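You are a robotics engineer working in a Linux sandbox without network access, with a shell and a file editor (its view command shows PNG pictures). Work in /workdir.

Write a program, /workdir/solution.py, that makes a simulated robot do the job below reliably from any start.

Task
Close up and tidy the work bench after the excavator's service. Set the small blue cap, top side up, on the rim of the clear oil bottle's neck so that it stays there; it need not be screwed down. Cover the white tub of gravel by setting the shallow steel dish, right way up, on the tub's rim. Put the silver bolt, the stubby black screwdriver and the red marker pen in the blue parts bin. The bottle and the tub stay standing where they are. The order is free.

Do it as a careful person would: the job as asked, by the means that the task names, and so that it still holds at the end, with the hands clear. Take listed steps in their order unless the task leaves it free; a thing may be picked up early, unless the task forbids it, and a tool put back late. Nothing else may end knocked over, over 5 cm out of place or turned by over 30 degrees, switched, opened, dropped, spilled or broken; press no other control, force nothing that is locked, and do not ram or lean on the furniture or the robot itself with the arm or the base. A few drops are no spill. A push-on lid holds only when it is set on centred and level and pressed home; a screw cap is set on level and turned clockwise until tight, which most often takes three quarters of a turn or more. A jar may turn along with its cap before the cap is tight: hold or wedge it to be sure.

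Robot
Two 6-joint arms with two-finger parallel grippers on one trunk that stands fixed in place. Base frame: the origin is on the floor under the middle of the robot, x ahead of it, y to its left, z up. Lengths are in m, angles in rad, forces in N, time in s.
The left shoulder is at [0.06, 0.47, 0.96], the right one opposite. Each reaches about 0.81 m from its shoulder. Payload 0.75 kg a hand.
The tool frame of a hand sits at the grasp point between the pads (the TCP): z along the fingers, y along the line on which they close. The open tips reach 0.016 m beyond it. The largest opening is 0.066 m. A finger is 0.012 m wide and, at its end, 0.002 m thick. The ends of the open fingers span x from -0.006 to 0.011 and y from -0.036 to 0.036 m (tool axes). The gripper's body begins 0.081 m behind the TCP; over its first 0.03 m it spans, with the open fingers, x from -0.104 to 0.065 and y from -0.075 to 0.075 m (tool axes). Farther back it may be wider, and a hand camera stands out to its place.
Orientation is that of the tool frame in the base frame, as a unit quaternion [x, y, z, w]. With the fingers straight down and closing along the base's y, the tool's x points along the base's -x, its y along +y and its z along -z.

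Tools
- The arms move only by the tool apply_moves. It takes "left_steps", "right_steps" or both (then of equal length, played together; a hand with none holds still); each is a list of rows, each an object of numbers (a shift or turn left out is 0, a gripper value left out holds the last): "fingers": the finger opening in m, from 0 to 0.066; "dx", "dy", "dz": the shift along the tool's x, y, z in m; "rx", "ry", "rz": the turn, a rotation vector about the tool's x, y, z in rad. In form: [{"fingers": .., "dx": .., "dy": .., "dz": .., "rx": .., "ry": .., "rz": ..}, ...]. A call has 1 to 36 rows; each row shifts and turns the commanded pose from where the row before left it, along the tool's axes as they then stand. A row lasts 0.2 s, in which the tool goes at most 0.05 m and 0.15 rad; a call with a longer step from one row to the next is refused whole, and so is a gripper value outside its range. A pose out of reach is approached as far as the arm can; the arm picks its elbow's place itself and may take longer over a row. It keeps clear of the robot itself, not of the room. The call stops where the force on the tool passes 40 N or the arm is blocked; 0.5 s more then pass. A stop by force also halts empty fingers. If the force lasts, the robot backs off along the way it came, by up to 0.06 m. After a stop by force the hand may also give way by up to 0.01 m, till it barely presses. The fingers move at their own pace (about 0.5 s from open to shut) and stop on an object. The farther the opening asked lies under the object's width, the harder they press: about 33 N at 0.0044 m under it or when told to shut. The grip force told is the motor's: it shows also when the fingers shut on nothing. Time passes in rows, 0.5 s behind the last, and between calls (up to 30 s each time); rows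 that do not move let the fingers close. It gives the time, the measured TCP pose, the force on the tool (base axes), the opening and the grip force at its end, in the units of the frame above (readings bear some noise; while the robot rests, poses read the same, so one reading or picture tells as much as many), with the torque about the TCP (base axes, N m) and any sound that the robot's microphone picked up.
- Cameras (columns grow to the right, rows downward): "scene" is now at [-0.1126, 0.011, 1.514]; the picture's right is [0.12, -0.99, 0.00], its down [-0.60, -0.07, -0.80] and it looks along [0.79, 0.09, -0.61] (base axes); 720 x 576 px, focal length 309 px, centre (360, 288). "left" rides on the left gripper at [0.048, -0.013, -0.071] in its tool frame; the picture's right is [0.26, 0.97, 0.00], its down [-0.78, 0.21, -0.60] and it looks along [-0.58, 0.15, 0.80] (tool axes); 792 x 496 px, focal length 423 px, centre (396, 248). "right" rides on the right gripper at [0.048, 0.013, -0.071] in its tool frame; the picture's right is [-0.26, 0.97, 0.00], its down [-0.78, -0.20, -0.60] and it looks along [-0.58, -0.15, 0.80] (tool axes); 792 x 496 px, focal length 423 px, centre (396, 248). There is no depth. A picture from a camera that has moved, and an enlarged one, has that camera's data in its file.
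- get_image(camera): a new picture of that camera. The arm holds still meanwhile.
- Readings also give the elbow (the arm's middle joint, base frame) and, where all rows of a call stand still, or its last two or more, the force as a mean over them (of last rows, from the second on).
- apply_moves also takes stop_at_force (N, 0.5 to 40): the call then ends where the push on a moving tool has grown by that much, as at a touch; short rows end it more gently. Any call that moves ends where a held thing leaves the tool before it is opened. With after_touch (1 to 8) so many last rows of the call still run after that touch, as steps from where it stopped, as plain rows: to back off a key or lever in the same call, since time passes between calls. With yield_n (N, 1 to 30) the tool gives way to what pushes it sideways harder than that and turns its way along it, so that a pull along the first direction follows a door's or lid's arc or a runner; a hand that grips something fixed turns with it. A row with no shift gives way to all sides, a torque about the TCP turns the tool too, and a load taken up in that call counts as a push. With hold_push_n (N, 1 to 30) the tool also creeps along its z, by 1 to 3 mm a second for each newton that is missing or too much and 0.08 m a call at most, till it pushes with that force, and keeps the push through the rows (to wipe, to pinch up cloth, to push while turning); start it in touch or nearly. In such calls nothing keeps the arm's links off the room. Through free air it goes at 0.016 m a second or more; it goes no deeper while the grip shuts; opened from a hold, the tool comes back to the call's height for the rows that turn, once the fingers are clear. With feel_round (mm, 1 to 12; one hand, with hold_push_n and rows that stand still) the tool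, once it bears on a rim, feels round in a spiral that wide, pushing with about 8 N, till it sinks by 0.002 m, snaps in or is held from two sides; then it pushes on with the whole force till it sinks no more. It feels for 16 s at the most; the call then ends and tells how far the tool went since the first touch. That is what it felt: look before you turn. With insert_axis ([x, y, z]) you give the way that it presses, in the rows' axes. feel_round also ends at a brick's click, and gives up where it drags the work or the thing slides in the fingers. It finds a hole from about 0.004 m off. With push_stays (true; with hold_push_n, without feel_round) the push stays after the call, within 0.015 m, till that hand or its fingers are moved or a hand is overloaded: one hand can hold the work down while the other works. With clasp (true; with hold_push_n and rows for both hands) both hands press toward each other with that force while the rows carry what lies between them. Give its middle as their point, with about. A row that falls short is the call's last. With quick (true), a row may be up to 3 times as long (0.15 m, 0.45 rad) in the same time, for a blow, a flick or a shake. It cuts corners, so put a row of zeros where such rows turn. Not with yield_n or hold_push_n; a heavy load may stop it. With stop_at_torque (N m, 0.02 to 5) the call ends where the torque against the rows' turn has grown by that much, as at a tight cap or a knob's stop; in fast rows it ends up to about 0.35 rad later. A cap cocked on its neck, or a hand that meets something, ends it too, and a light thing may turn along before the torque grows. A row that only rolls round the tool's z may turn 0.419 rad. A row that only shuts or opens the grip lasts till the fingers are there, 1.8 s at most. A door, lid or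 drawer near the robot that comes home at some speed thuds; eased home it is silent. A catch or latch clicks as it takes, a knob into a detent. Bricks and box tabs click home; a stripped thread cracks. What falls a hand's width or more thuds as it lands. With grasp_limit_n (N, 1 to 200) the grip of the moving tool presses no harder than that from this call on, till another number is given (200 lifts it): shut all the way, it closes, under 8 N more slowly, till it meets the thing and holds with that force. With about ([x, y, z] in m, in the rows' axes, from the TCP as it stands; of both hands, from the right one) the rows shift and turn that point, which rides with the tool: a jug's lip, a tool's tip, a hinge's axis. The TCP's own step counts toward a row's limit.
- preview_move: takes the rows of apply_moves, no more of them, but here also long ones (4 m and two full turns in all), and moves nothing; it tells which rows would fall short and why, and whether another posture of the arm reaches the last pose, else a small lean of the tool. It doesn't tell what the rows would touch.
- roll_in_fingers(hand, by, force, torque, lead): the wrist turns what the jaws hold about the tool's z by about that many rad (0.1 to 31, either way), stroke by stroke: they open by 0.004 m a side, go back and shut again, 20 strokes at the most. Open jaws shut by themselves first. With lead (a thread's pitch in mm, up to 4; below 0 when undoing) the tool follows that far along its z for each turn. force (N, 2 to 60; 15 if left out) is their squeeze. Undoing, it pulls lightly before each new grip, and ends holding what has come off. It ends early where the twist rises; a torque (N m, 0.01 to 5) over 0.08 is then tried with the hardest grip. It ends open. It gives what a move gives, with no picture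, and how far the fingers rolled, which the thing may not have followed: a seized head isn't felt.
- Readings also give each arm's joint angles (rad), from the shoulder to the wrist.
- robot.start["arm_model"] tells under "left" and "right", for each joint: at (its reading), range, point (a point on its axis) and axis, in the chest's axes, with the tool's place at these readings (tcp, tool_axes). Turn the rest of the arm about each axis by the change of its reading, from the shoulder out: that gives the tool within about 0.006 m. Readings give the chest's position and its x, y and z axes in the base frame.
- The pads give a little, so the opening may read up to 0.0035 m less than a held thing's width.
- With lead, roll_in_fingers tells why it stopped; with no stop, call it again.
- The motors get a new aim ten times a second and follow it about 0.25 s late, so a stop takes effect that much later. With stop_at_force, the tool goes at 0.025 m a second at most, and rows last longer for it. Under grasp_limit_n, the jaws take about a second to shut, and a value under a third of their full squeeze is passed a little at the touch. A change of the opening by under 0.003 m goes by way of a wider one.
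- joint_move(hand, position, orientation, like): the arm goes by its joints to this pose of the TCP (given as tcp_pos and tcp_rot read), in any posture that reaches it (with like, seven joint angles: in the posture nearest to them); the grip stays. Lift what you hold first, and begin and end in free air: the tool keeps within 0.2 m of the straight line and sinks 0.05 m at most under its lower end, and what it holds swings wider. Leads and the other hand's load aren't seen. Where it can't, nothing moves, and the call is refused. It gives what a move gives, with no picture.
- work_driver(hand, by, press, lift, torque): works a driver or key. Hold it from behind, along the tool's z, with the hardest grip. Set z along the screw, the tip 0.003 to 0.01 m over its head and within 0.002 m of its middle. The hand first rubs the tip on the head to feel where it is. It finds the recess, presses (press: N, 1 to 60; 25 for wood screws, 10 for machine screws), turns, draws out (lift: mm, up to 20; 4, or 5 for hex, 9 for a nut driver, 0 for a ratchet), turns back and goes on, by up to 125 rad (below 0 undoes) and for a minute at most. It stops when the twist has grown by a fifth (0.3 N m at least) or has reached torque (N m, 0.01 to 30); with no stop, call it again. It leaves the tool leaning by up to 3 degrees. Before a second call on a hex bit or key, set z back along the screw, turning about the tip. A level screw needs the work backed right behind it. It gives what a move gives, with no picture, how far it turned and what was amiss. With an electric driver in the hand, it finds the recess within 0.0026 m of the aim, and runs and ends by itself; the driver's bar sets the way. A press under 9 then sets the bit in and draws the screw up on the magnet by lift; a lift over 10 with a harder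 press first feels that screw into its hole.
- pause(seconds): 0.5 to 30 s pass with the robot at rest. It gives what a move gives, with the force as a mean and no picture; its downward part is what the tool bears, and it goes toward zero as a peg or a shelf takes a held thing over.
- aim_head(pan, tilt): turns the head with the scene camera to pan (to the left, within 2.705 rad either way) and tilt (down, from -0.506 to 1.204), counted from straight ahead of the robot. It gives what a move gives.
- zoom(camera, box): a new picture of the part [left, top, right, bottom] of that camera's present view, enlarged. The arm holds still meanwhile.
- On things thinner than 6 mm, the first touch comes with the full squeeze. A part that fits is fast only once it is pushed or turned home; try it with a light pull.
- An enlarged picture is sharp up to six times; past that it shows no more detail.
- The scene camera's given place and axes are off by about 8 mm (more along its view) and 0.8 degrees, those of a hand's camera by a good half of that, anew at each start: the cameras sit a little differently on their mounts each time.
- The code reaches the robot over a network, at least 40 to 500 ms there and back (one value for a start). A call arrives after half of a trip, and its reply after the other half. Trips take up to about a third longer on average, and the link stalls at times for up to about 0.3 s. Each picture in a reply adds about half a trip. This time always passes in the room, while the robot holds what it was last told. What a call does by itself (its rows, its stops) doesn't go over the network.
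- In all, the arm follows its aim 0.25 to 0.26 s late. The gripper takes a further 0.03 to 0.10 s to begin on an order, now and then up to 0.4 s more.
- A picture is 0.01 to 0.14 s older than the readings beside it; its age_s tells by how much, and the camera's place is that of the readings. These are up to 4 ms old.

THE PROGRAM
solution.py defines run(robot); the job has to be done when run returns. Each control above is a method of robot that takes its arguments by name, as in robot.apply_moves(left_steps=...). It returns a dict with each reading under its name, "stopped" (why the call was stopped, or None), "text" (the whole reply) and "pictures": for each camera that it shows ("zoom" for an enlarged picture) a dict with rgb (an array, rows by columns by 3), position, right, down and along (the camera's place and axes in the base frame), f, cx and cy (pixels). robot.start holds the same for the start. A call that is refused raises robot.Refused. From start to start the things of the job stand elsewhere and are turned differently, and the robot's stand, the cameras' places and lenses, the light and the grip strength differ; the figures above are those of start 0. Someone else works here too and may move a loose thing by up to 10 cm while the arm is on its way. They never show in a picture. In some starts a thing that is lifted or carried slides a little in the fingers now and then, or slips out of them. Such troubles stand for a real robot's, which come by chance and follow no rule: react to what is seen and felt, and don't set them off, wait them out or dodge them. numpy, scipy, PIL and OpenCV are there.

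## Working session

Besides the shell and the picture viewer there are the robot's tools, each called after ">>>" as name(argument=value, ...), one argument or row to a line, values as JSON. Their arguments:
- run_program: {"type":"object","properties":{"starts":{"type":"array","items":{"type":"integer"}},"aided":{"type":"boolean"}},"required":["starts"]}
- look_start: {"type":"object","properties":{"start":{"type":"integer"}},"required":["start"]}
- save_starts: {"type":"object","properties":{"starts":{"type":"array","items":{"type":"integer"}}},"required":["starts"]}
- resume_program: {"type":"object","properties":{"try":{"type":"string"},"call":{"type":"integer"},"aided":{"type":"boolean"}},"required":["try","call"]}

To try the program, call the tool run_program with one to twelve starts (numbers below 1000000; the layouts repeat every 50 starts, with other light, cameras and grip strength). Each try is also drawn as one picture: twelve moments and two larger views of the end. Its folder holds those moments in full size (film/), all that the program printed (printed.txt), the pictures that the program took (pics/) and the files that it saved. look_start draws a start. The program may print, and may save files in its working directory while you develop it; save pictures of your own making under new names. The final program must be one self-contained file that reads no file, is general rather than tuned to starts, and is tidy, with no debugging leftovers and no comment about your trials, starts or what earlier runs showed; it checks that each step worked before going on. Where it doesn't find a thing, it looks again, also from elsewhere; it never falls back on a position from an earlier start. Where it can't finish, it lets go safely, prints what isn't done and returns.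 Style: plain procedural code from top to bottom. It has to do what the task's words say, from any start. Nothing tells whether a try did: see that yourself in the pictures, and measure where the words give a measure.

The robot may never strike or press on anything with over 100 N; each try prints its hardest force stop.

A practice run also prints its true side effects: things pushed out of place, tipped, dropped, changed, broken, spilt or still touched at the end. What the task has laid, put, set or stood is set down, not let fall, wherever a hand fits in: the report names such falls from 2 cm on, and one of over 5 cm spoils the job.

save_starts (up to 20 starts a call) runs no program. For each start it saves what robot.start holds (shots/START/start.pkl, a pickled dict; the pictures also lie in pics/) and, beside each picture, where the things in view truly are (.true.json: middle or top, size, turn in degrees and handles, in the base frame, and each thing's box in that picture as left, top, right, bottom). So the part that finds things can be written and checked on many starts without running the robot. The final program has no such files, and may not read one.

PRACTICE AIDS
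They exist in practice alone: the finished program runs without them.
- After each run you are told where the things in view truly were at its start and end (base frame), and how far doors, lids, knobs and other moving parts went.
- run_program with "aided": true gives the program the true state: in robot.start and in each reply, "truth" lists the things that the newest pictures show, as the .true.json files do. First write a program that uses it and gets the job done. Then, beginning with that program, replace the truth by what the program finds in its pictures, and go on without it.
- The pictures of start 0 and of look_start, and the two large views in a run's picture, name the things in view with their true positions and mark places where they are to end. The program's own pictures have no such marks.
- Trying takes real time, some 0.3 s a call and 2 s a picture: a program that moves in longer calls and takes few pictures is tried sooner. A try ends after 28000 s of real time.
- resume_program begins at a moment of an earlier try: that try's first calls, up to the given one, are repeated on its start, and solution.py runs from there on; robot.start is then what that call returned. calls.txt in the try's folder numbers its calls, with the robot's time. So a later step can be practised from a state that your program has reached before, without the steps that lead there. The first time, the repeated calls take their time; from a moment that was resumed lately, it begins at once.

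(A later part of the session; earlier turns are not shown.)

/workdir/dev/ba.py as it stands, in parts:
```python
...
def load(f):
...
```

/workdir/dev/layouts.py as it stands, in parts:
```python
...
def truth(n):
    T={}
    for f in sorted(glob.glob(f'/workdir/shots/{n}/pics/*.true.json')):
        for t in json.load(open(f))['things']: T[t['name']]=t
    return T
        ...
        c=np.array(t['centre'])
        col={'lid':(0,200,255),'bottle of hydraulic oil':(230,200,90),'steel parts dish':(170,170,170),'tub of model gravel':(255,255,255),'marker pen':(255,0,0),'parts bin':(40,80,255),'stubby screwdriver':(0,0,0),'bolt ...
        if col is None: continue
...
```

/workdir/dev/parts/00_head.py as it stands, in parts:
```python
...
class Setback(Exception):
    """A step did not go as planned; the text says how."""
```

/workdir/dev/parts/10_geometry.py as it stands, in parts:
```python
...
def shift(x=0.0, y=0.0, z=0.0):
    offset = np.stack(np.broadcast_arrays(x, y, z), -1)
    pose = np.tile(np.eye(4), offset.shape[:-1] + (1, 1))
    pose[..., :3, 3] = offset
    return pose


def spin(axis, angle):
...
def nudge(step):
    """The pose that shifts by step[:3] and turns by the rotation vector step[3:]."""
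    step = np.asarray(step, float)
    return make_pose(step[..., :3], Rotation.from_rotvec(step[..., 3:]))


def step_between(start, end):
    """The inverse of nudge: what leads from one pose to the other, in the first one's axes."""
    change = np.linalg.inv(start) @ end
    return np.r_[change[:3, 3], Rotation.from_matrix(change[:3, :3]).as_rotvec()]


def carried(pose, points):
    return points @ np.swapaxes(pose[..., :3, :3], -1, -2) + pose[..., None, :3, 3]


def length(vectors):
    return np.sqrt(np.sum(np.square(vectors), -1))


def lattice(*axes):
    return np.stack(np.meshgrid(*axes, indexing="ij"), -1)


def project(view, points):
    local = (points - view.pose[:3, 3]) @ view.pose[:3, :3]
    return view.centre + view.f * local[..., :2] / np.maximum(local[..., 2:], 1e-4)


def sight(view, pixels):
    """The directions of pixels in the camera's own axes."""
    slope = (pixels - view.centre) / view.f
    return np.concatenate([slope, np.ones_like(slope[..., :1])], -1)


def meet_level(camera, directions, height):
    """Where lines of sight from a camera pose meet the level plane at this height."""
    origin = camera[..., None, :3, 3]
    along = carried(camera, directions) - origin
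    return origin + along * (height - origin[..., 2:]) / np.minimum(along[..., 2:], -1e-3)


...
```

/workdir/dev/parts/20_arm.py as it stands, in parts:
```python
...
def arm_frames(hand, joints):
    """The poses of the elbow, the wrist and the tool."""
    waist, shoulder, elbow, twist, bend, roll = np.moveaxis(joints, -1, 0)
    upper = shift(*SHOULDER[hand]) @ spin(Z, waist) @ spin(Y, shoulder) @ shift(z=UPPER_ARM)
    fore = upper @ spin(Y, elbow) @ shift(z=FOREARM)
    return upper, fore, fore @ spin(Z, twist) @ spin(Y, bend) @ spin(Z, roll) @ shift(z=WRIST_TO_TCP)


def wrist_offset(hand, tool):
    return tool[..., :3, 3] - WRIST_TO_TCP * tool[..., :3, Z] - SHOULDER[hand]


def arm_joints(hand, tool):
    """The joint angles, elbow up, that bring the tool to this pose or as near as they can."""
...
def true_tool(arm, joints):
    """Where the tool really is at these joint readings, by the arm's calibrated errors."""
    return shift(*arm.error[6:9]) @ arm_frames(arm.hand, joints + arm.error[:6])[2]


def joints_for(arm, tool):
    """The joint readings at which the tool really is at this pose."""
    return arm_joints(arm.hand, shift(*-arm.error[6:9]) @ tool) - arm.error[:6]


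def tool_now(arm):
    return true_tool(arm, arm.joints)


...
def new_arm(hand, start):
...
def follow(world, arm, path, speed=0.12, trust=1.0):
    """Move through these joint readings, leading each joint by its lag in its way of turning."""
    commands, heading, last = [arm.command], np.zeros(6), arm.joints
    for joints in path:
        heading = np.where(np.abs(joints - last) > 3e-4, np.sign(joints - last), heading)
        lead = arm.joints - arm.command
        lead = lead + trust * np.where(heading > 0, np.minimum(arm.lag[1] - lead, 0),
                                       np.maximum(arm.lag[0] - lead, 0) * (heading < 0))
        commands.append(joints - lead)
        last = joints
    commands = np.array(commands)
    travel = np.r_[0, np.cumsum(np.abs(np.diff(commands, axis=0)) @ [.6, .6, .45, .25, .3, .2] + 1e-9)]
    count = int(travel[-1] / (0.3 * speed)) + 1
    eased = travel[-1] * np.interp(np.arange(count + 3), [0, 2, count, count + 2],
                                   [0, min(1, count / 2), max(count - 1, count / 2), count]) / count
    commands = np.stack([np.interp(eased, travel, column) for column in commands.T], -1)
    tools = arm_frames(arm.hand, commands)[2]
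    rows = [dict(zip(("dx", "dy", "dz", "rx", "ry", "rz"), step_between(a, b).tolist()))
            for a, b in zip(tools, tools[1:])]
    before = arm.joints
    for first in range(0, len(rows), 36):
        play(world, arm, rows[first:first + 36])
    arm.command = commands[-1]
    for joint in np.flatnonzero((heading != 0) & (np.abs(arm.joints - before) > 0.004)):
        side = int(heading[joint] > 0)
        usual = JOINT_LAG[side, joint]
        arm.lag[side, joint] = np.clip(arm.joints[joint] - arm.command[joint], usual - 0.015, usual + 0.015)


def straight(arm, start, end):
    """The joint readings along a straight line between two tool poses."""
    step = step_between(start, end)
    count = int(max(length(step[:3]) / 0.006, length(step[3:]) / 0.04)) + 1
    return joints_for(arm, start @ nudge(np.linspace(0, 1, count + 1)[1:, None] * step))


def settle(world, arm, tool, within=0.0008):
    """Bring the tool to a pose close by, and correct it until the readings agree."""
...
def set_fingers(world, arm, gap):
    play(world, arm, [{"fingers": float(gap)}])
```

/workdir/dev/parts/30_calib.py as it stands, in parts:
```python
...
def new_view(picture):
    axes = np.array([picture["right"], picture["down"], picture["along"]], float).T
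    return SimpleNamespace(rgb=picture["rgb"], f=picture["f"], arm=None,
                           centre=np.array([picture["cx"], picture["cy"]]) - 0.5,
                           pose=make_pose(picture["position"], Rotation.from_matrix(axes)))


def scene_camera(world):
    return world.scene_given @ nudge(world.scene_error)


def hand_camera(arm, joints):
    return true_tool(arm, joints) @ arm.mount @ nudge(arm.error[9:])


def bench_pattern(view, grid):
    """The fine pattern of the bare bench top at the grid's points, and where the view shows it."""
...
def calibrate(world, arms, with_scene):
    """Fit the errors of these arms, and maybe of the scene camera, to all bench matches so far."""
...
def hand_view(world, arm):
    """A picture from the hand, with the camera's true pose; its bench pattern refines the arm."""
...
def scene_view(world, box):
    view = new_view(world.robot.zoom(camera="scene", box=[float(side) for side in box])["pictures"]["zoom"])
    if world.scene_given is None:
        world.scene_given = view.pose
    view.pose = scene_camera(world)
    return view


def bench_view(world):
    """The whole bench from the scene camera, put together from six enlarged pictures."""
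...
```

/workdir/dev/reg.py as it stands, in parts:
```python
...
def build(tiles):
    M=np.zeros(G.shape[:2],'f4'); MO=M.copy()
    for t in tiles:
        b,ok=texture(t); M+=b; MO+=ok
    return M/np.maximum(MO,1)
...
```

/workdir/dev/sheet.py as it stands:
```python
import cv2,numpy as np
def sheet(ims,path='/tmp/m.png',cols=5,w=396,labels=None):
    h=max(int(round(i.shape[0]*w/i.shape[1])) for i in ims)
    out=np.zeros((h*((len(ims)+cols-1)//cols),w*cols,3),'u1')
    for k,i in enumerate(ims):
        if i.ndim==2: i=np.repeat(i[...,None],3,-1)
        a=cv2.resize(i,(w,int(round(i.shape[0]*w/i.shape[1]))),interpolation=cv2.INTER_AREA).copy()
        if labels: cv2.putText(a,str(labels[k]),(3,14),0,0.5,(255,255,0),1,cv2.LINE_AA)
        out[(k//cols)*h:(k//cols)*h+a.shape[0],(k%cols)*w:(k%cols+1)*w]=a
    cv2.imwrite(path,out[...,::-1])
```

```bash
cd /workdir; cat > dev/load.py <<'E'
import glob,pickle,sys,time,json
sys.path.insert(0,'/workdir/dev')
for _f in sorted(glob.glob('/workdir/dev/parts/[0-8]*.py')): exec(compile(open(_f).read(),_f,'exec'))
np.set_printoptions(precision=3,suppress=True,linewidth=200)
from sheet import sheet
E
cat > dev/survey_design.py <<'E'
exec(open('/workdir/dev/load.py').read())
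s=pickle.load(open('shots/0/start.pkl','rb')); rng=np.random.default_rng(0)
def tool(h,x,y,z,head,lean,roll): return shift(x,y,z)@spin(Z,head)@spin(Y,-lean)@DOWN@spin(Z,roll)
h='left'; arm=new_arm(h,s); v=new_view(s['pictures'][h])
D=sight(v,lattice(np.linspace(60,730,9),np.linspace(30,330,5)).reshape(-1,2))
def jac(f):
    out=[]
    for e in np.eye(15):
        arm.error=e*ARM_SPREAD*1e-3; a=f(); arm.error=np.zeros(15); out.append((a-f()).ravel()/1e-3)
    return np.array(out).T
def info(p):
    T=tool(h,*p); q=arm_joints(h,T)
    if length(wrist_offset(h,T))>0.57 or (q<JOINT_LOW+0.05).any() or (q>JOINT_HIGH-0.03).any(): return None
    if carried(T,np.array([[.065,0,-.07],[-.104,0,-.1],[0,.075,-.073],[0,-.075,-.073]]))[:,2].min()<1.14: return None
    P=meet_level(hand_camera(arm,q),D,BENCH); ok=(P[:,0]>0.36)&(P[:,0]<0.72)&(P[:,1]<0.55)&(P[:,1]>-0.6)
    if ok.sum()<22: return None
    J=jac(lambda:meet_level(hand_camera(arm,q),D[ok],BENCH)[:,:2])/0.0012
    return J.T@J
W=[]
for i in range(60):
    y=rng.uniform(0.0,.55); x=rng.uniform(.33,.6); hd=np.arctan2(y-.47,x-.06)
    T=tool(h,x,y,0.91,hd+rng.normal()*.3,rng.uniform(0,.6),rng.uniform(-1.6,1.6)); q=arm_joints(h,T)
    if length(wrist_offset(h,T))<0.59: W.append(jac(lambda:true_tool(arm,q)[:3,3]))
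W=np.array(W)
C=[]
while len(C)<500:
    y=round(rng.uniform(0.1,.5),2); x=round(rng.uniform(.28,.58),2); hd=np.arctan2(y-.47,x-.06)
    p=(x,y,1.15,round(hd+rng.normal()*.9,1),round(rng.uniform(0,.8),1),round(rng.uniform(-3.1,3.1),1)); I=info(p)
    if I is not None: C.append((p,I))
def err(sel):
    S=np.linalg.inv(np.eye(15)+sum(C[i][1] for i in sel)); return np.sqrt(np.einsum('nij,jk,nik->i',W,S,W)/len(W))*1000
for n in (5,6,8):
    sel=list(rng.choice(500,n))
    for it in range(3):
        for k in range(n):
            sel[k]=min(range(500),key=lambda i:length(err(sel[:k]+[i]+sel[k+1:])))
    print(n,err(sel))
    for i in sel: print('   ',np.array(C[i][0]),arm_joints(h,tool(h,*C[i][0])))
E
python dev/survey_design.py
```

```text
5 [0.241 0.206 0.201]
    [ 0.47  0.3   1.15 -1.9   0.8  -2.2 ] [-0.075  0.576  0.751 -0.832  1.921 -0.633]
    [ 0.38  0.21  1.15  1.    0.8  -2.6 ] [-1.003  0.547  0.795  0.818  2.038  1.975]
    [ 0.5   0.5   1.15 -0.6   0.8   2.5 ] [ 0.332  0.136  1.348 -0.667  1.197 -2.75 ]
    [ 0.29  0.33  1.15 -0.2   0.6   0.7 ] [-0.777 -0.413  1.732  0.324  1.315  0.122]
    [ 0.49  0.17  1.15 -1.    0.7   1.6 ] [-0.489  0.383  0.99  -0.351  1.159  2.151]
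6 [0.197 0.164 0.185]
    [0.47 0.34 1.15 1.1  0.8  2.8 ] [-0.641  0.46   0.927  0.818  1.821  1.245]
    [ 0.53  0.33  1.15  0.4   0.7  -1.6 ] [-0.496  0.35   1.035  0.547  1.314 -2.516]
    [ 0.29  0.33  1.15 -0.2   0.6   0.7 ] [-0.777 -0.413  1.732  0.324  1.315  0.122]
    [ 0.47  0.3   1.15 -1.9   0.8  -2.2 ] [-0.075  0.576  0.751 -0.832  1.921 -0.633]
    [ 0.32  0.24  1.15 -0.    0.8   2.8 ] [-1.101 -0.134  1.618  0.725  1.305  1.63 ]
    [ 0.5   0.5   1.15 -0.6   0.8   2.5 ] [ 0.332  0.136  1.348 -0.667  1.197 -2.75 ]
8 [0.164 0.139 0.158]
    [ 0.53  0.33  1.15  0.4   0.7  -1.6 ] [-0.496  0.35   1.035  0.547  1.314 -2.516]
    [ 0.32  0.24  1.15 -0.    0.8   2.8 ] [-1.101 -0.134  1.618  0.725  1.305  1.63 ]
    [ 0.53  0.33  1.15  0.4   0.7  -1.6 ] [-0.496  0.35   1.035  0.547  1.314 -2.516]
    [ 0.5   0.5   1.15 -0.6   0.8   2.5 ] [ 0.332  0.136  1.348 -0.667  1.197 -2.75 ]
    [ 0.29  0.33  1.15 -0.2   0.6   0.7 ] [-0.777 -0.413  1.732  0.324  1.315  0.122]
    [0.47 0.34 1.15 1.1  0.8  2.8 ] [-0.641  0.46   0.927  0.818  1.821  1.245]
    [ 0.47  0.3   1.15 -1.9   0.8  -2.2 ] [-0.075  0.576  0.751 -0.832  1.921 -0.633]
    [ 0.34  0.4   1.15 -1.6   0.6  -1.3 ] [ 0.15  -0.031  1.437 -0.608  1.807  0.325]
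```

```bash
cd /workdir/dev/parts
cat > 40_shapes.py <<'E'
# ---------------------------------------------------------------- shapes and clearances
# A thing's frame has z up. It lies in the middle of the underside, or for the three long things
# in the middle of the axis, with x along it.

CAP_RADIUS, CAP_HEIGHT = 0.017, 0.016
DISH_RADIUS, DISH_HEIGHT, DISH_FLARE = 0.0747, 0.042, 0.28
TUB_RADIUS, TUB_HEIGHT = 0.05825, 0.085
BOTTLE_HEIGHT = 0.188
BIN_HALF, BIN_HEIGHT, BIN_FLOOR = np.array([0.117, 0.075]), 0.125, 0.005
# Upright prisms: half length, half width, corner radius, top.
PRISMS = {"cap": [(CAP_RADIUS, CAP_RADIUS, CAP_RADIUS, CAP_HEIGHT)],
          "dish": [(DISH_RADIUS, DISH_RADIUS, DISH_RADIUS, DISH_HEIGHT)],
          "tub": [(TUB_RADIUS, TUB_RADIUS, TUB_RADIUS, TUB_HEIGHT)],
          "bottle": [(0.034, 0.034, 0.034, 0.16), (0.017, 0.017, 0.017, BOTTLE_HEIGHT)],
          "bin": [(*BIN_HALF, 0.003, BIN_HEIGHT)],
          "marker": [(0.0675, 0.009, 0.003, 0.009)],
          "screwdriver": [(0.0475, 0.005, 0.003, 0.003), (0.04, 0.018, 0.012, 0.017)],
          "bolt": [(0.029, 0.007, 0.003, 0.008)]}
AXIS_HEIGHT = {"marker": 0.009, "screwdriver": 0.016, "bolt": 0.008}


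def ring(radius, height, count=24):
    return spin(Z, np.linspace(0, 2 * np.pi, count, endpoint=False))[:, :3, X] * radius + [0, 0, height]


def rod(*sections):
    """Points round an axis along x, from pairs of place and radius."""
    return np.vstack([ring(radius, place, 8)[:, ::-1] for place, radius in sections])


def block(low, high, step=0.02):
    axes = [np.linspace(a, b, int(np.ceil((b - a) / step - 0.4)) + 1) for a, b in zip(low, high)]
    return lattice(*axes).reshape(-1, 3)


HULLS = {"cap": np.vstack([ring(CAP_RADIUS, 0, 8), ring(CAP_RADIUS, CAP_HEIGHT, 8)]),
         "dish": np.vstack([ring(0.063, 0), ring(0.03, 0, 8), ring(DISH_RADIUS, DISH_HEIGHT)]),
         "marker": rod((-0.0675, 0.008), (-0.02, 0.0085), (0.02, 0.009), (0.0675, 0.009)),
         "screwdriver": rod((-0.0475, 0.012), (-0.04, 0.017), (-0.02, 0.017), (0.004, 0.014), (0.0475, 0.003)),
         "bolt": rod((-0.029, 0.009), (-0.022, 0.009), (0.029, 0.005))}
PAD_MIDDLE, TIP = 0.0025, 0.016
FINGER = np.array([(x, y, z) for z in (TIP, 0.003, -0.012, -0.027, -0.042, -0.058)
                   for x in (np.interp(z, (-0.05, TIP), (-0.029, -0.004)), np.interp(z, (-0.05, TIP), (0.033, 0.009)))
                   for y in (0, np.interp(z, (-0.04, TIP), (0.027, 0.003)))])
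HAND_BODY = np.vstack([block((-0.03, -0.075, -0.1), (0.03, 0.075, -0.073)),
                       block((0.043, -0.03, -0.095), (0.065, 0.03, -0.068)),
                       block((-0.104, -0.024, -0.141), (-0.052, 0.024, -0.1)),
                       block((-0.028, -0.028, -0.22), (0.028, 0.028, -0.125), 0.045)])
LINK = np.vstack([ring(0.035, height, 4) for height in np.linspace(0.06, FOREARM, 6)])


def hand_points(gap):
    finger = FINGER + [0, gap / 2, 0]
    return np.vstack([finger, finger * [1, -1, 1], HAND_BODY])


def over_bin(world, tool):
    local = carried(np.linalg.inv(world.things["bin"]), tool[..., None, :3, 3])[..., 0, :2]
    return np.all(np.abs(local) < BIN_HALF, -1)


def prism_distance(local, half_length, half_width, radius, top):
    a, b = np.abs(local[..., X]) - (half_length - radius), np.abs(local[..., Y]) - (half_width - radius)
    beside = np.hypot(np.maximum(a, 0), np.maximum(b, 0)) + np.minimum(np.maximum(a, b), 0) - radius
    return edge_distance(beside, local[..., Z] - top)


def edge_distance(beside, above):
    return np.hypot(np.maximum(beside, 0), np.maximum(above, 0)) + np.minimum(np.maximum(beside, above), 0)


def clearance(world, points, ignore=(), inside_bin=False):
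    """The least distance of each set of points from the things; below zero inside one of them."""
    points = points.astype(np.float32)
    least = np.full(points.shape[:-2], 0.2)
    for name, pose in world.things.items():
        if name in ignore:
            continue
        local = carried(np.linalg.inv(pose).astype(np.float32), points)
        if name == "bin" and inside_bin:
            inward = np.minimum(BIN_HALF[X] - 0.012 - np.abs(local[..., X]),
                                BIN_HALF[Y] - 0.003 - np.abs(local[..., Y]))
            taper = 0.055 * np.clip(BIN_HEIGHT - local[..., Z], 0, None)
            distances = [edge_distance(inward - taper, local[..., Z] - BIN_HEIGHT)]
        else:
            distances = [prism_distance(local, *prism) for prism in PRISMS[name]]
        for distance in distances:
            least = np.minimum(least, distance.min(-1))
    return least


def strains(world, arm, tool, gap, load=None, load_pose=None, ignore=(), inside_bin=False, room=0.02):
    """How hard a tool pose is in several respects: 0 is at ease, 1 is the limit."""
    joints = joints_for(arm, tool)
    reach = length(wrist_offset(arm.hand, shift(*-arm.error[6:9]) @ tool))
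    points = np.concatenate([carried(tool, hand_points(gap)),
                             carried(arm_frames(arm.hand, joints)[1] @ shift(z=-FOREARM), LINK)], -2)
    ignore = (load, *ignore)
    terms = [(reach - 0.545) / 0.048,
             1 - np.minimum(joints - JOINT_LOW, JOINT_HIGH - joints).min(-1) / 0.15,
             1 - (clearance(world, points, ignore, inside_bin) - 0.003) / room,
             1 - (points[..., 2 * len(FINGER):, Z].min(-1) - BENCH - 0.025) / 0.03]
    if load:
        held = carried(tool @ load_pose, HULLS[load])
        terms.append(1 - clearance(world, held, ignore, inside_bin) / (0.6 * room))
    return np.maximum(np.stack(terms, -1), 0)


def cost_of(terms):
    return np.sum(np.minimum(terms, 1) ** 2 + 20 * np.maximum(terms - 1, 0), -1)


E
cat > 60_plan.py <<'E'
# ---------------------------------------------------------------- planning

# Ways to grip: the width between the pads, the free room at each pad, how far the tips go below
# the line of contact, the range of places along the thing, the largest pitch and roll.
GRIPS = {"cap": [SimpleNamespace(width=0.034, room=0.008, depth=0.007, span=(-np.pi, np.pi), pitch=0.85, roll=0.0)],
         "dish": [SimpleNamespace(width=0.003, room=0.011, depth=0.02, span=(-np.pi, np.pi), pitch=0.7, roll=0.0)],
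         "marker": [SimpleNamespace(width=0.018, room=0.005, depth=0.0075, span=(-0.045, 0.045), pitch=0.8, roll=0.45)],
         "screwdriver": [SimpleNamespace(width=0.035, room=0.005, depth=0.014, span=(-0.034, -0.024), pitch=0.8, roll=0.55)],
         "bolt": [SimpleNamespace(width=0.0095, room=0.005, depth=0.006, span=(-0.008, 0.004), pitch=0.8, roll=0.4),
                  SimpleNamespace(width=0.058, room=0.004, depth=0.0055, span=None, pitch=0.8, roll=0.0)]}
RESTS_ON = {"cap": ("bottle", BOTTLE_HEIGHT), "dish": ("tub", TUB_HEIGHT)}
BACK_OFF = 0.028


def open_gap(grip):
    return min(grip.width + 2 * grip.room, FULL_GAP)


def grip_pose(name, grip, flip, values):
    """The tool's pose in the thing's frame, and the strains of that grip, from three values in -1..1."""
    low, high = grip.span or (0, 0)
    place = low + (high - low) * (values[:, 0] + 1) / 2
    pitch, roll = values[:, 1] * grip.pitch, values[:, 2] * grip.roll
    if name == "cap":
        contact = spin(Z, place) @ shift(z=0.01)
    elif name == "dish":
        contact = spin(Z, place) @ shift(y=DISH_RADIUS - 0.002, z=DISH_HEIGHT) @ spin(X, -DISH_FLARE)
    else:
        contact = shift(x=place) @ spin(Z, 0.0 if grip.span else np.pi / 2)
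    bite = (grip.depth - (open_gap(grip) / 2 + 0.002) * np.abs(np.sin(roll))) / np.cos(roll)
    beyond = (np.minimum(bite, 0.02 if name == "dish" else 0.01) - 0.006 * np.abs(np.sin(pitch))) / np.cos(pitch)
    pose = (contact @ spin(X, roll) @ spin(Y, pitch) @ DOWN @ spin(Z, flip * np.pi)
            @ shift(x=-PAD_MIDDLE, z=beyond - TIP))
    terms = [np.maximum(1 - (bite - 0.002) / (min(grip.depth, 0.009) - 0.002), 0), 0.5 * np.abs(values[:, 1]),
             np.abs(place) / 0.1 * (name == "marker") + 0.7 * (grip.span is None)]
    return pose, np.stack(terms, -1)


def backed_off(tool, distance=BACK_OFF):
    """The tool pose drawn back as nearly upward as open fingers can go past what lies between them."""
    upward = np.array([0, 0, 1]) - tool[..., :3, Y] * tool[..., 2:3, Y]
    return shift(*np.moveaxis(upward * distance / length(upward)[..., None], -1, 0)) @ tool


def goal_pose(world, name, grip, in_hand, values):
    """The thing's pose at its goal, and the strains of setting it down there, from six values in -1..1."""
    turned = spin(Z, 1.2 * np.pi * values[:, 0])
    if name in RESTS_ON:
        base, height = RESTS_ON[name]
        return shift(*world.things[base][:3, 3]) @ shift(z=height) @ turned, np.zeros((len(values), 0))
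    pose = (world.things["bin"] @ shift(*(values[:, 1:3] * (BIN_HALF - 0.02)).T) @ turned
            @ spin(Y, 0.6 * values[:, 3]) @ spin(X, 0.9 * values[:, 4]))
    lowest = carried(pose, HULLS[name])[..., Z].min(-1)
    tips = carried(pose @ np.linalg.inv(in_hand), hand_points(open_gap(grip)))[..., Z].min(-1)
    rise = BENCH + BIN_FLOOR + 0.002 + 0.02 * (values[:, 5] + 1) - np.minimum(lowest, tips)
    pose = shift(z=rise) @ pose
    drop = lowest + rise - BENCH - BIN_FLOOR
    sink = pose[:, 2, 3] - BENCH - BIN_FLOOR - AXIS_HEIGHT[name]
    return pose, np.stack([drop / 0.016, np.maximum(sink, 0) / 0.035], -1)


def pick_strains(world, arm, name, grip, tool):
    return np.maximum(*(strains(world, arm, pose, open_gap(grip), ignore=[name])
                        for pose in (tool, backed_off(tool))))


def place_strains(world, arm, name, grip, in_hand, pose):
    tool = pose @ np.linalg.inv(in_hand)
    inside = name not in RESTS_ON and bool(np.all(over_bin(world, pose)))
    ignore = [name] + [base for base, height in RESTS_ON.values()
                       if length(pose[0, :3, 3] - world.things[base][:3, 3] - [0, 0, height]) < 0.02]
    terms = strains(world, arm, tool, open_gap(grip), name, in_hand, ignore, inside)
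    terms[:, :4] = np.maximum(terms[:, :4], strains(world, arm, backed_off(tool), open_gap(grip),
                                                    ignore=ignore, inside_bin=inside))
    return terms


def optimise(terms_of, size, random, rounds=60, crowd=120):
    """Differential evolution over values in -1..1; gives the best values, their cost and worst strain."""
    values = random.uniform(-1, 1, (6 * crowd, size))
    costs = cost_of(terms_of(values))
    best = np.argsort(costs)[:crowd]
    values, costs = values[best], costs[best]
    for _ in range(rounds):
        leader = values[np.argsort(costs)[random.integers(crowd // 6, size=crowd)]]
        a, b = values[random.integers(crowd, size=(2, crowd))]
        trial = values + random.uniform(0.2, 0.9, (crowd, 1)) * (leader - values + a - b)
        trial = np.where(random.random(values.shape) < 0.85, np.clip(trial, -1, 1), values)
        trial_costs = cost_of(terms_of(trial))
        better = trial_costs < costs
        values[better], costs[better] = trial[better], trial_costs[better]
    best = values[[costs.argmin()]]
    return best, costs.min(), terms_of(best).max()


def plan_transfer(world, arm, name, start, destination):
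    """The easiest way for this arm to take a thing from start to a destination, or None."""
    plans = []
    for grip, flip in product(GRIPS[name], (0,) if name == "cap" else (0, 1)):
        def terms_of(values):
            held, grip_terms = grip_pose(name, grip, flip, values[:, :3])
            in_hand = np.linalg.inv(held)
            pose, goal_terms = destination(world, name, grip, in_hand, values[:, 3:])
            return np.hstack([grip_terms, goal_terms, pick_strains(world, arm, name, grip, start @ held),
                              place_strains(world, arm, name, grip, in_hand, pose)])

        values, cost, worst = optimise(terms_of, 9, world.random)
        held = grip_pose(name, grip, flip, values[:, :3])[0]
        plans.append(SimpleNamespace(arm=arm, grip=grip, held=held[0], cost=cost, worst=worst, values=values, terms=terms_of(values)[0],
                                     end=destination(world, name, grip, np.linalg.inv(held), values[:, 3:])[0][0]))
    return min(plans, key=lambda plan: plan.cost)


E
cd /workdir; cat > dev/truthworld.py <<'E'
NAMES={'lid':'cap','bottle of hydraulic oil':'bottle','steel parts dish':'dish','tub of model gravel':'tub','marker pen':'marker','parts bin':'bin','stubby screwdriver':'screwdriver','bolt':'bolt'}
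def true_pose(t):
    n=NAMES[t['name']]; c=t['centre']
    z=c[2] if n in AXIS_HEIGHT else t['foot_top_z'][0]
    if n=='bolt': z-=0.001
    return shift(c[0],c[1],z)@spin(Z,np.radians(t['yaw']-90*(n=='bin')))
def true_things(L): return {NAMES[t['name']]:true_pose(t) for t in L if t['name'] in NAMES}
E
cat > dev/plantest.py <<'E'
exec(open('/workdir/dev/load.py').read()); exec(open('/workdir/dev/truthworld.py').read())
from layouts import truth
s=pickle.load(open('shots/0/start.pkl','rb'))
np.set_printoptions(precision=1)
for n in range(int(sys.argv[1]),int(sys.argv[2])):
    w=SimpleNamespace(things=true_things(truth(n).values()),random=np.random.default_rng(0),arms={h:new_arm(h,s) for h in HANDS}); t0=time.time(); line=f'{n:2d}'
    for name,hs in (('cap','r'),('dish','rl'),('marker','l'),('screwdriver','l'),('bolt','l')):
        P=[plan_transfer(w,w.arms['left' if h=='l' else 'right'],name,w.things[name],goal_pose) for h in hs]
        p=min(P,key=lambda p:p.cost)
        line+=f' | {name[:4]} {p.arm.hand[0]} {p.cost:5.1f}'+(f' X{p.terms.argmax():<2d}' if p.worst>1.001 else '    ')
        if p.worst<=1.001: w.things[name]=p.end
        else: del w.things[name]
    print(line,f'{time.time()-t0:.0f}s',flush=True)
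E
export OMP_NUM_THREADS=1 OPENBLAS_NUM_THREADS=1; (timeout 550 python dev/plantest.py 0 12 > /tmp/a.txt 2>&1 & timeout 550 python dev/plantest.py 12 24 > /tmp/b.txt 2>&1; wait); cat /tmp/a.txt /tmp/b.txt
```

```text
 0 | cap r   0.0     | dish l   0.7     | mark l   1.2     | scre l   3.7     | bolt l   1.4     37s
 1 | cap r   0.3     | dish r   0.3     | mark l   1.0     | scre l   0.7     | bolt l   1.9     35s
 2 | cap r   0.0     | dish r   0.4     | mark l   7.9 X13 | scre l   3.3     | bolt l  15.0 X11 31s
 3 | cap r   0.1     | dish r   0.4     | mark l   1.0     | scre l   0.6     | bolt l   1.7     31s
 4 | cap r   0.0     | dish l   1.0     | mark l   1.0     | scre l   0.5     | bolt l   1.4     33s
 5 | cap r   0.0     | dish r   1.1     | mark l   1.1     | scre l   2.2     | bolt l   2.4     35s
 6 | cap r   0.0     | dish l   1.3     | mark l   1.0     | scre l   0.8     | bolt l   1.9     34s
 7 | cap r   0.0     | dish r   0.4     | mark l   1.0     | scre l   0.4     | bolt l   1.6     36s
 8 | cap r   0.2     | dish l   0.2     | mark l   1.0     | scre l   0.5     | bolt l   1.3     35s
 9 | cap r   0.0     | dish r   0.0     | mark l   1.0     | scre l   0.3     | bolt l   7.7 X0  32s
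10 | cap r   0.0     | dish r   0.5     | mark l   1.0     | scre l   1.1     | bolt l   1.2     34s
11 | cap r   0.0     | dish r   1.1     | mark l   1.3     | scre l   1.3     | bolt l   1.9     32s
12 | cap r   0.0     | dish r   0.3     | mark l   1.0     | scre l   0.6     | bolt l   1.2     36s
13 | cap r   0.3     | dish l   0.4     | mark l   1.3     | scre l   0.8     | bolt l   2.4     33s
14 | cap r   0.1     | dish l   0.7     | mark l   1.0     | scre l   0.9     | bolt l   1.5     32s
15 | cap r   0.0     | dish r   0.6     | mark l   1.2     | scre l   1.1     | bolt l   4.8 X11 32s
16 | cap r   0.1     | dish r  44.9 X3  | mark l   1.2     | scre l   0.4     | bolt l   1.4     31s
17 | cap r   0.2     | dish r   0.5     | mark l   1.8     | scre l   2.3     | bolt l   5.2     32s
18 | cap r   0.1     | dish l   0.0     | mark l   1.0     | scre l   0.7     | bolt l   1.9     33s
19 | cap r   0.4     | dish l   0.8     | mark l   1.0     | scre l   2.4     | bolt l   8.1 X7  32s
20 | cap r   0.0     | dish r   0.9     | mark l   1.0     | scre l   1.1     | bolt l   2.5     30s
21 | cap r   0.0     | dish l   5.7 X7  | mark l   1.1     | scre l   0.4     | bolt l   1.5     31s
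22 | cap r   1.3     | dish r   0.4     | mark l   1.0     | scre l   1.2     | bolt l   1.7     34s
23 | cap r   0.3     | dish l   8.1 X7  | mark l   1.0     | scre l   0.6     | bolt l   1.0     29s
```

```bash
cd /workdir/dev/parts; df -h /workdir | tail -1
cat > 70_move.py <<'E'
# ---------------------------------------------------------------- getting about

PARK = np.array([0.0, -0.14, 1.39, 0.0, 1.9, 0.0])
MIRROR = {"left": np.ones(6), "right": np.array([-1, 1, 1, -1, 1, -1])}
# Postures of the left arm, all high above the things, that show the bench from many sides.
SURVEY = np.array([PARK,
                   [-0.08, 0.45, 0.8, -0.8, 1.92, -0.63],
                   [-0.5, 0.3, 1.03, 0.55, 1.31, -2.5],
                   [-0.78, -0.41, 1.7, 0.32, 1.32, 0.12],
                   [-1.0, 0.45, 0.8, 0.8, 2.04, 1.98],
                   [-0.49, 0.33, 0.99, -0.35, 1.16, 2.15],
                   [0.1, 0.1, 1.3, -0.6, 1.3, 2.75]])
SIDESTEPS = lattice(*[(0, -1, 1)] * 5).reshape(-1, 5)


def lowest_point(arm, tool):
    points = hand_points(arm.gap)
    if arm.load:
        points = np.vstack([points, carried(arm.load_pose, HULLS[arm.load])])
    return carried(tool, points)[..., Z].min(-1)


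def climb(world, arm, poses, level, ignore):
    """Extend a list of tool poses upward to this level, leaning and sidestepping where that helps."""
    inside = bool(over_bin(world, poses[0]))
    turns = nudge(np.c_[np.zeros((len(SIDESTEPS), 3)), 0.07 * SIDESTEPS[:, 2:]])
    while lowest_point(arm, poses[-1]) < level and len(poses) < 30:
        options = turns @ poses[-1]
        options[:, :3, 3] = poses[-1][:3, 3] + np.c_[0.008 * SIDESTEPS[:, :2], np.full(len(SIDESTEPS), 0.014)]
        terms = strains(world, arm, options, arm.gap, arm.load, arm.load_pose, ignore, inside, 0.03)
        poses.append(options[np.argmin(cost_of(terms) + 0.02 * np.abs(SIDESTEPS).sum(1))])


def joint_line(start, end):
    return np.linspace(start, end, int(np.abs(end - start).max() / 0.04) + 2)[1:]


def route(world, arm, goal, ignore=()):
    """Joint readings that lead up from here, across at the lowest safe level and down to the goal."""
    up, down = [tool_now(arm)], [goal]
    lowest = min(max(lowest_point(arm, up[0]), lowest_point(arm, goal)), BENCH + BIN_HEIGHT + 0.025)
    for level in np.arange(lowest, BENCH + 0.3, 0.014):
        climb(world, arm, up, level, ignore)
        climb(world, arm, down, level, ignore)
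        across = joint_line(*joints_for(arm, np.array([up[-1], down[-1]])))
        tools = true_tool(arm, across)
        terms = strains(world, arm, tools, arm.gap, arm.load, arm.load_pose, room=0.04)
        if terms[:, 2:].max() < 0.5 and lowest_point(arm, tools).min() > max(level - 0.04, BENCH + 0.02):
            legs = [straight(arm, a, b) for a, b in zip(up, up[1:])] + [across]
            return np.vstack(legs + [straight(arm, a, b) for a, b in zip(down[::-1], down[-2::-1])])
    raise Setback(f"the {arm.hand} arm has no free way")


def park(world, arm):
    follow(world, arm, route(world, arm, true_tool(arm, PARK)), 0.2)


def survey(world):
    """Picture the bench from the head and from both hands, and calibrate cameras and arms."""
    world.robot.aim_head(pan=0.0, tilt=0.76)
    for arm in world.arms.values():
        follow(world, arm, joint_line(arm.joints, PARK), 0.25)
        set_fingers(world, arm, FULL_GAP)
    scene = bench_view(world)
    world.bench_map = bench_pattern(scene, MAP_GRID)[0]
    views = []
    for arm in world.arms.values():
        for joints in SURVEY * MIRROR[arm.hand]:
            follow(world, arm, joint_line(arm.joints, joints), 0.3)
            views.append(hand_view(world, arm))
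        follow(world, arm, joint_line(arm.joints, PARK), 0.3)
    if not all(arm.sightings for arm in world.arms.values()):
        raise Setback("the hand cameras could not be matched to the bench")
    calibrate(world, list(world.arms.values()), True)
    scene.pose = scene_camera(world)
    for view in views:
        view.pose = hand_camera(view.arm, view.joints)
    return [scene] + views


E
cat > 80_job.py <<'E'
# ---------------------------------------------------------------- the job

def approach(world, arm, goal, name, ignore=()):
    """Go to a tool pose, looking on the way; gives False if a thing turns out to lie elsewhere."""
    path = route(world, arm, goal, ignore)
    before = dict(world.things)
    for distance, speed in ((0.11, 0.18), (0.045, 0.1), (0.0, 0.08)):
        left = length(true_tool(arm, path)[:, :3, 3] - goal[:3, 3])
        cut = len(path) if distance == 0 else np.max(np.flatnonzero(left > distance), initial=-1) + 1
        if cut:
            follow(world, arm, path[:cut], speed)
            path = path[cut:]
            look(world, arm, name)
            if any(length(before[n][:3, 3] - world.things[n][:3, 3]) > 0.008 for n in before if n != arm.load):
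                return False
    return True


def pick(world, plan, name):
    arm = plan.arm
    set_fingers(world, arm, open_gap(plan.grip))
    if not approach(world, arm, backed_off(world.things[name] @ plan.held), name, [name]):
        raise Setback("a thing has been moved")
    tool = world.things[name] @ plan.held
    settle(world, arm, backed_off(tool), 0.002)
    follow(world, arm, straight(arm, tool_now(arm), backed_off(tool, 0.004)), 0.05)
    settle(world, arm, tool)
    note(world, "at grip", step_between(tool, tool_now(arm)))
    look(world, arm, name)
    set_fingers(world, arm, 0.0)
    arm.load, arm.load_pose = name, np.linalg.inv(tool_now(arm)) @ world.things[name]
    note(world, "gap", arm.gap)
    look(world, arm, name)
    follow(world, arm, straight(arm, tool_now(arm), shift(z=0.02) @ tool_now(arm)), 0.06)
    look(world, arm, name)
    note(world, "gap lifted", arm.gap)


def place(world, plan, name):
    arm = plan.arm
    in_hand = np.linalg.inv(plan.held)
    ignore = [RESTS_ON[name][0]] if name in RESTS_ON else []
    for attempt in range(3):
        end = goal_pose(world, name, plan.grip, in_hand[None], plan.values[:, 3:])[0][0]
        if approach(world, arm, shift(z=0.012) @ end @ in_hand, name, ignore):
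            break
    end = goal_pose(world, name, plan.grip, in_hand[None], plan.values[:, 3:])[0][0]
    tool = end @ np.linalg.inv(arm.load_pose)
    settle(world, arm, shift(z=0.005) @ tool)
    look(world, arm, name)
    settle(world, arm, tool)
    note(world, "at place", step_between(tool, tool_now(arm)), "gap", arm.gap, "aim", end[:3, 3])
    look(world, arm, name)
    set_fingers(world, arm, open_gap(plan.grip))
    arm.load = None
    world.things[name] = end
    look(world, arm, name)
    follow(world, arm, straight(arm, tool_now(arm), backed_off(tool_now(arm))), 0.05)
    look(world, arm, name)


def run(robot):
    world = SimpleNamespace(robot=robot, arms={hand: new_arm(hand, robot.start) for hand in HANDS},
                            scene_given=None, scene_error=np.zeros(6), things={},
                            random=np.random.default_rng(0))
    views = survey(world)
    find_all(world, views)
    for name, hands in (("marker", ["left"]), ("screwdriver", ["left"]), ("bolt", ["left"]), ("dish", HANDS), ("cap", ["right"])):
        for attempt in range(3):
            plan = min((plan_transfer(world, world.arms[h], name, world.things[name], goal_pose) for h in hands), key=lambda p: p.cost)
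            note(world, name, plan.arm.hand, "cost", plan.cost, "worst", plan.worst, plan.values[0], plan.terms[3:5])
            if plan.worst > 1:
                break
            for arm in world.arms.values():
                if arm is not plan.arm and np.abs(arm.joints - PARK).max() > 0.1:
                    park(world, arm)
            try:
                pick(world, plan, name)
                place(world, plan, name)
                break
            except Setback as setback:
                note(world, "SETBACK", setback)
                if plan.arm.load:
                    break
    for arm in world.arms.values():
        park(world, arm)
    bench_view(world)
    return world
E
cat > ../tail_truth.py <<'E'

# ======== development tail
import pickle, time
np.set_printoptions(precision=4, suppress=True, linewidth=200)
LOG = []; TRUTH = {}; FRESH = []; CLOCK = [0.0]
class Spy:
    def __init__(s, r): s.r = r; s.start = r.start; s.Refused = r.Refused; s.take(r.start); s.n = 0
    def take(s, rep):
        if rep.get('pictures'):
            FRESH[:] = rep.get('truth', [])
            for t in FRESH: TRUTH[t['name']] = t
        CLOCK[0] = rep.get('time', CLOCK[0])
    def __getattr__(s, k):
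        def f(**kw):
            rep = getattr(s.r, k)(**kw); s.take(rep); s.n += 1
            t = rep.get('text', '')
            if 'sound' in t or 'heard' in t or rep.get('stopped'): print('   TEXT', s.n, t[:160].replace('\n', ' | '), [l for l in t.split('\n') if 'sound' in l or 'heard' in l])
            return rep
        return f
def note(world, *a): print(f'[{world.robot.n} t={CLOCK[0]:.0f}]', *[np.round(x, 4) if isinstance(x, (float, np.ndarray)) else x for x in a], flush=True)
def keep(world, view, tag):
    d = dict(vars(view)); d['rgb'] = cv2.imencode('.png', view.rgb, [cv2.IMWRITE_PNG_COMPRESSION, 1])[1]
    d['arm'] = view.arm and view.arm.hand
    d.update(tag=tag, n=world.robot.n, truth=dict(TRUTH), fresh=[t['name'] for t in FRESH], things=dict(world.things),
             arms={h: dict(tool=tool_now(a), joints=a.joints, gap=a.gap, load=a.load, load_pose=a.load_pose, error=a.error, mount=a.mount) for h, a in world.arms.items()})
    LOG.append(d)
def find_all(world, views):
    for v in views:
        keep(world, v, 'survey')
        if v.arm: LOG[-1]['arms'][v.arm.hand].update(joints=v.joints, tool=true_tool(v.arm, v.joints))
    world.things = true_things(TRUTH.values())
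    note(world, 'scene', world.scene_error, [(len(a.sightings), np.round([s.weight for s in a.sightings], 1)) for a in world.arms.values()])
    for a in world.arms.values(): note(world, a.hand, a.error)
def look(world, arm, name):
    keep(world, hand_view(world, arm), name)
    for n, p in true_things(FRESH).items():
        if n != arm.load: world.things[n] = p
    for t in FRESH:
        if NAMES.get(t['name']) == name:
            extra = ''
            if arm.load: extra = f' off {(true_pose(t)[:3,3]-(tool_now(arm)@arm.load_pose)[:3,3])*1000}'
            note(world, '     truth', name, t['centre'], t['yaw'], t['tilt'], t['foot_top_z'], extra)
    if name in RESTS_ON and arm.load and tool_now(arm)[2, 3] > 0.98:
        c = project(SimpleNamespace(pose=scene_camera(world), f=world.robot.start['pictures']['scene']['f'], centre=np.array([359.5, 287.5])), (tool_now(arm) @ arm.load_pose)[:3, 3])
        k = 60 if name == 'cap' else 90
        keep(world, scene_view(world, (c[0] - k, c[1] - .8 * k, c[0] + k, c[1] + .8 * k)), 'zoom ' + name)
_run = run
def run(robot):
    t0 = time.process_time()
    try:
        _run(Spy(robot))
    finally:
        pickle.dump(LOG, open('log.pkl', 'wb')); print('cpu', time.process_time() - t0, 'pictures', len(LOG))
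E
cat > ../build.sh <<'E'
#!/bin/bash
# usage: build.sh [tail]
cd /workdir/dev
if [ -n "$1" ]; then cat parts/*.py truthworld.py tail_$1.py > ../solution.py; else cat parts/*.py > ../solution.py; fi
python -m py_compile ../solution.py && wc -l ../solution.py; rm -rf ../__pycache__
E
chmod +x ../build.sh; ../build.sh truth; cd /workdir; python - <<'E'
exec(open('/workdir/dev/load.py').read())
s=pickle.load(open('shots/0/start.pkl','rb')); arm=new_arm('left',s)
S=list(SURVEY)+[PARK]
for a,b in zip(S,S[1:]):
    T=true_tool(arm,joint_line(a,b)); P=carried(T,hand_points(0.066))
    print(T[-1,:3,3],'low',P[...,2].min(),'xmax',P[...,0].max(),'ymax',P[...,1].max(),'ymin',P[...,1].min())
E
```

```text
/dev/vda        252G  1.9G   80G   3% /
821 ../solution.py
[0.442 0.304 1.184] low 1.141615911281319 xmax 0.5707787867956436 ymax 0.5408160604188961 ymin 0.2659770862060175
[0.522 0.333 1.176] low 1.1099253513259273 xmax 0.5701615687477928 ymax 0.4719721781060852 ymin 0.2415881020712916
[0.291 0.327 1.161] low 1.130865409136759 xmax 0.5561413785457721 ymax 0.4131727609712569 ymin 0.23178910142393094
[0.368 0.227 1.184] low 1.1317870167054842 xmax 0.4058788305174448 ymax 0.40696003441608836 ymin 0.07759060216888458
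[0.48  0.175 1.177] low 1.11478105777664 xmax 0.5202909429743675 ymax 0.3305814720977313 ymin 0.08236070703283768
[0.475 0.402 1.168] low 1.1317628079669975 xmax 0.5317986838111837 ymax 0.546790212287036 ymin 0.15623617791729003
[0.3   0.47  1.158] low 1.125150842974598 xmax 0.5060642902892167 ymax 0.5471294813644376 ymin 0.35350510297735666
```

```bash
cd /workdir; python - <<'E'
import re
p='dev/parts/70_move.py'; s=open(p).read()
s=s.replace("[-0.08, 0.45, 0.8, -0.8, 1.92, -0.63]","[-0.1, 0.38, 0.8, -0.8, 1.92, -0.63]").replace("[-0.5, 0.3, 1.03, 0.55, 1.31, -2.5]","[-0.5, 0.24, 1.03, 0.55, 1.35, -2.5]").replace("[-0.78, -0.41, 1.7, 0.32, 1.32, 0.12]","[-0.78, -0.38, 1.62, 0.32, 1.42, 0.12]").replace("[-1.0, 0.45, 0.8, 0.8, 2.04, 1.98]","[-0.95, 0.38, 0.8, 0.8, 2.04, 1.98]").replace("[-0.49, 0.33, 0.99, -0.35, 1.16, 2.15]","[-0.5, 0.27, 0.99, -0.35, 1.22, 2.15]").replace("[0.1, 0.1, 1.3, -0.6, 1.3, 2.75]","[0.05, 0.05, 1.3, -0.6, 1.35, 2.75]")
open(p,'w').write(s)
exec(open('/workdir/dev/load.py').read())
s=pickle.load(open('shots/0/start.pkl','rb')); arm=new_arm('left',s)
S=list(SURVEY)+[PARK]
for a,b in zip(S,S[1:]):
    T=true_tool(arm,joint_line(a,b)); P=carried(T,hand_points(0.066))
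    print(T[-1,:3,3],'low %.3f xmax %.3f ymax %.3f'%(P[...,2].min(),P[...,0].max(),P[...,1].max()))
E
dev/build.sh truth
```

```text
[0.422 0.298 1.211] low 1.142 xmax 0.547 ymax 0.541
[0.504 0.344 1.2  ] low 1.136 xmax 0.546 ymax 0.466
[0.288 0.332 1.174] low 1.144 xmax 0.538 ymax 0.424
[0.37  0.256 1.209] low 1.145 xmax 0.409 ymax 0.409
[0.456 0.18  1.2  ] low 1.141 xmax 0.497 ymax 0.338
[0.451 0.379 1.184] low 1.148 xmax 0.507 ymax 0.529
[0.3   0.47  1.158] low 1.135 xmax 0.486 ymax 0.546
821 ../solution.py
```

>>> run_program(
  starts=[3],
  aided=true,
)

```text
start 3: the program crashed; ended at 32 s after 16 calls; force stops 0; side effects: none; picture: runs/009_start3/film.png
truly, at the start (base frame, m): lid middle [0.44, -0.4, 0.908], turned -90.0 degrees; bottle of hydraulic oil middle [0.532, -0.3, 0.994], turned 35.0 degrees; steel parts dish middle [0.52, 0.06, 0.921], turned -90.0 degrees; tub of model gravel middle [0.493, -0.106, 0.943], turned -25.0 degrees; marker pen middle [0.428, 0.427, 0.909], turned -103.0 degrees; parts bin middle [0.388, 0.248, 0.962], turned 94.0 degrees; stubby screwdriver middle [0.365, 0.046, 0.916], turned 59.0 degrees; bolt middle [0.304, -0.029, 0.909], turned 178.0 degrees; kitchen scale tare button middle [0.534, 0.455, 0.919], slid to -0.0 (shut 0.0, open 0.002); kitchen scale middle [0.62, 0.51, 0.909], turned -90.0 degrees; left bench drawer middle [0.418, 0.315, 0.789], slid to 0.0 (shut 0.0, open 0.34); right bench drawer middle [0.418, -0.27, 0.789], slid to 0.0 (shut 0.0, open 0.34)
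truly, at the end (base frame, m): lid middle [0.44, -0.4, 0.908], turned -90.0 degrees; bottle of hydraulic oil middle [0.532, -0.3, 0.994], turned 35.0 degrees; steel parts dish middle [0.52, 0.06, 0.921], turned -90.0 degrees; tub of model gravel middle [0.493, -0.106, 0.943], turned -25.0 degrees; marker pen middle [0.428, 0.427, 0.909], turned -103.0 degrees; parts bin middle [0.388, 0.248, 0.962], turned 94.0 degrees; stubby screwdriver middle [0.365, 0.046, 0.916], turned 59.0 degrees; bolt middle [0.304, -0.029, 0.909], turned 178.0 degrees; kitchen scale tare button middle [0.534, 0.455, 0.919], slid to -0.0 (shut 0.0, open 0.002); charger start key middle [0.702, 0.291, 0.941], slid to -0.0 (shut 0.0, open 0.002); kitchen scale middle [0.62, 0.51, 0.909], turned -90.0 degrees; left bench drawer middle [0.418, 0.315, 0.789], slid to 0.0 (shut 0.0, open 0.34); right bench drawer middle [0.418, -0.27, 0.789], slid to 0.0 (shut 0.0, open 0.34)
truly, parts that move: kitchen scale tare button slides from 0 (shut) to 2 (open) mm: -0 at the start, -0 to -0 on the way, -0 at the end; left bench drawer slides from 0 (shut) to 340 (open) mm: 0 at the start, 0 to 0 on the way, 0 at the end; right bench drawer slides from 0 (shut) to 340 (open) mm: 0 at the start, 0 to 0 on the way, 0 at the end; charger start key slides from 0 (shut) to 2 (open) mm: -0 at the start, -0 to -0 on the way, -0 at the end
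cpu 17.603598376 pictures 0
Traceback (most recent call last):
  File "solution.py", line 819, in run
    _run(Spy(robot))
    ~~~~^^^^^^^^^^^^
  File "solution.py", line 739, in run
    views = survey(world)
  File "solution.py", line 662, in survey
    follow(world, arm, joint_line(arm.joints, joints), 0.3)
    ~~~~~~^^^^^^^^^^^^^^^^^^^^^^^^^^^^^^^^^^^^^^^^^^^^^^^^^
  File "solution.py", line 195, in follow
    play(world, arm, rows[first:first + 36])
    ~~~~^^^^^^^^^^^^^^^^^^^^^^^^^^^^^^^^^^^^
  File "solution.py", line 166, in play
    reply = world.robot.apply_moves(**{arm.hand + "_steps": rows})
  File "solution.py", line 783, in f
    rep = getattr(s.r, k)(**kw); s.take(rep); s.n += 1
Refused: row 3 steps farther than a row can; nothing moved
```

```bash
cd /workdir; python - <<'E'
p='dev/parts/20_arm.py'; s=open(p).read()
a=s.index("    travel = np.r_[0, np.cumsum"); b=s.index("    before = arm.joints")
s=s[:a]+'''    tools = arm_frames(arm.hand, commands)[2]
    steps = step_between(tools[:-1], tools[1:])
    sizes = [length(steps[:, :3]), 0.35 * length(steps[:, 3:]), 0.3 * length(np.diff(commands, axis=0))]
    travel = np.r_[0, np.cumsum(np.max(sizes, 0) + 1e-9)]
    count = int(travel[-1] / (0.2 * speed)) + 1
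    shares = np.ones(count) if count < 4 else np.r_[0.3, 0.7, np.ones(count - 2), 0.7, 0.3]
    marks = np.r_[0, np.cumsum(shares)] * travel[-1] / count
    tools = arm_frames(arm.hand, np.stack([np.interp(marks, travel, column) for column in commands.T], -1))[2]
    rows = [dict(zip(("dx", "dy", "dz", "rx", "ry", "rz"), step))
            for step in step_between(tools[:-1], tools[1:]).tolist()]
'''+s[b:]
open(p,'w').write(s)
p='dev/parts/10_geometry.py'; s=open(p).read()
s=s.replace("return np.r_[change[:3, 3], Rotation.from_matrix(change[:3, :3]).as_rotvec()]","return np.concatenate([change[..., :3, 3], Rotation.from_matrix(change[..., :3, :3]).as_rotvec()], -1)")
open(p,'w').write(s)
p='dev/parts/70_move.py'; s=open(p).read()
s=s.replace(", 0.25)",", 0.2)").replace(", 0.3)\n",", 0.22)\n")
open(p,'w').write(s)
E
dev/build.sh truth
```

```text
823 ../solution.py
```

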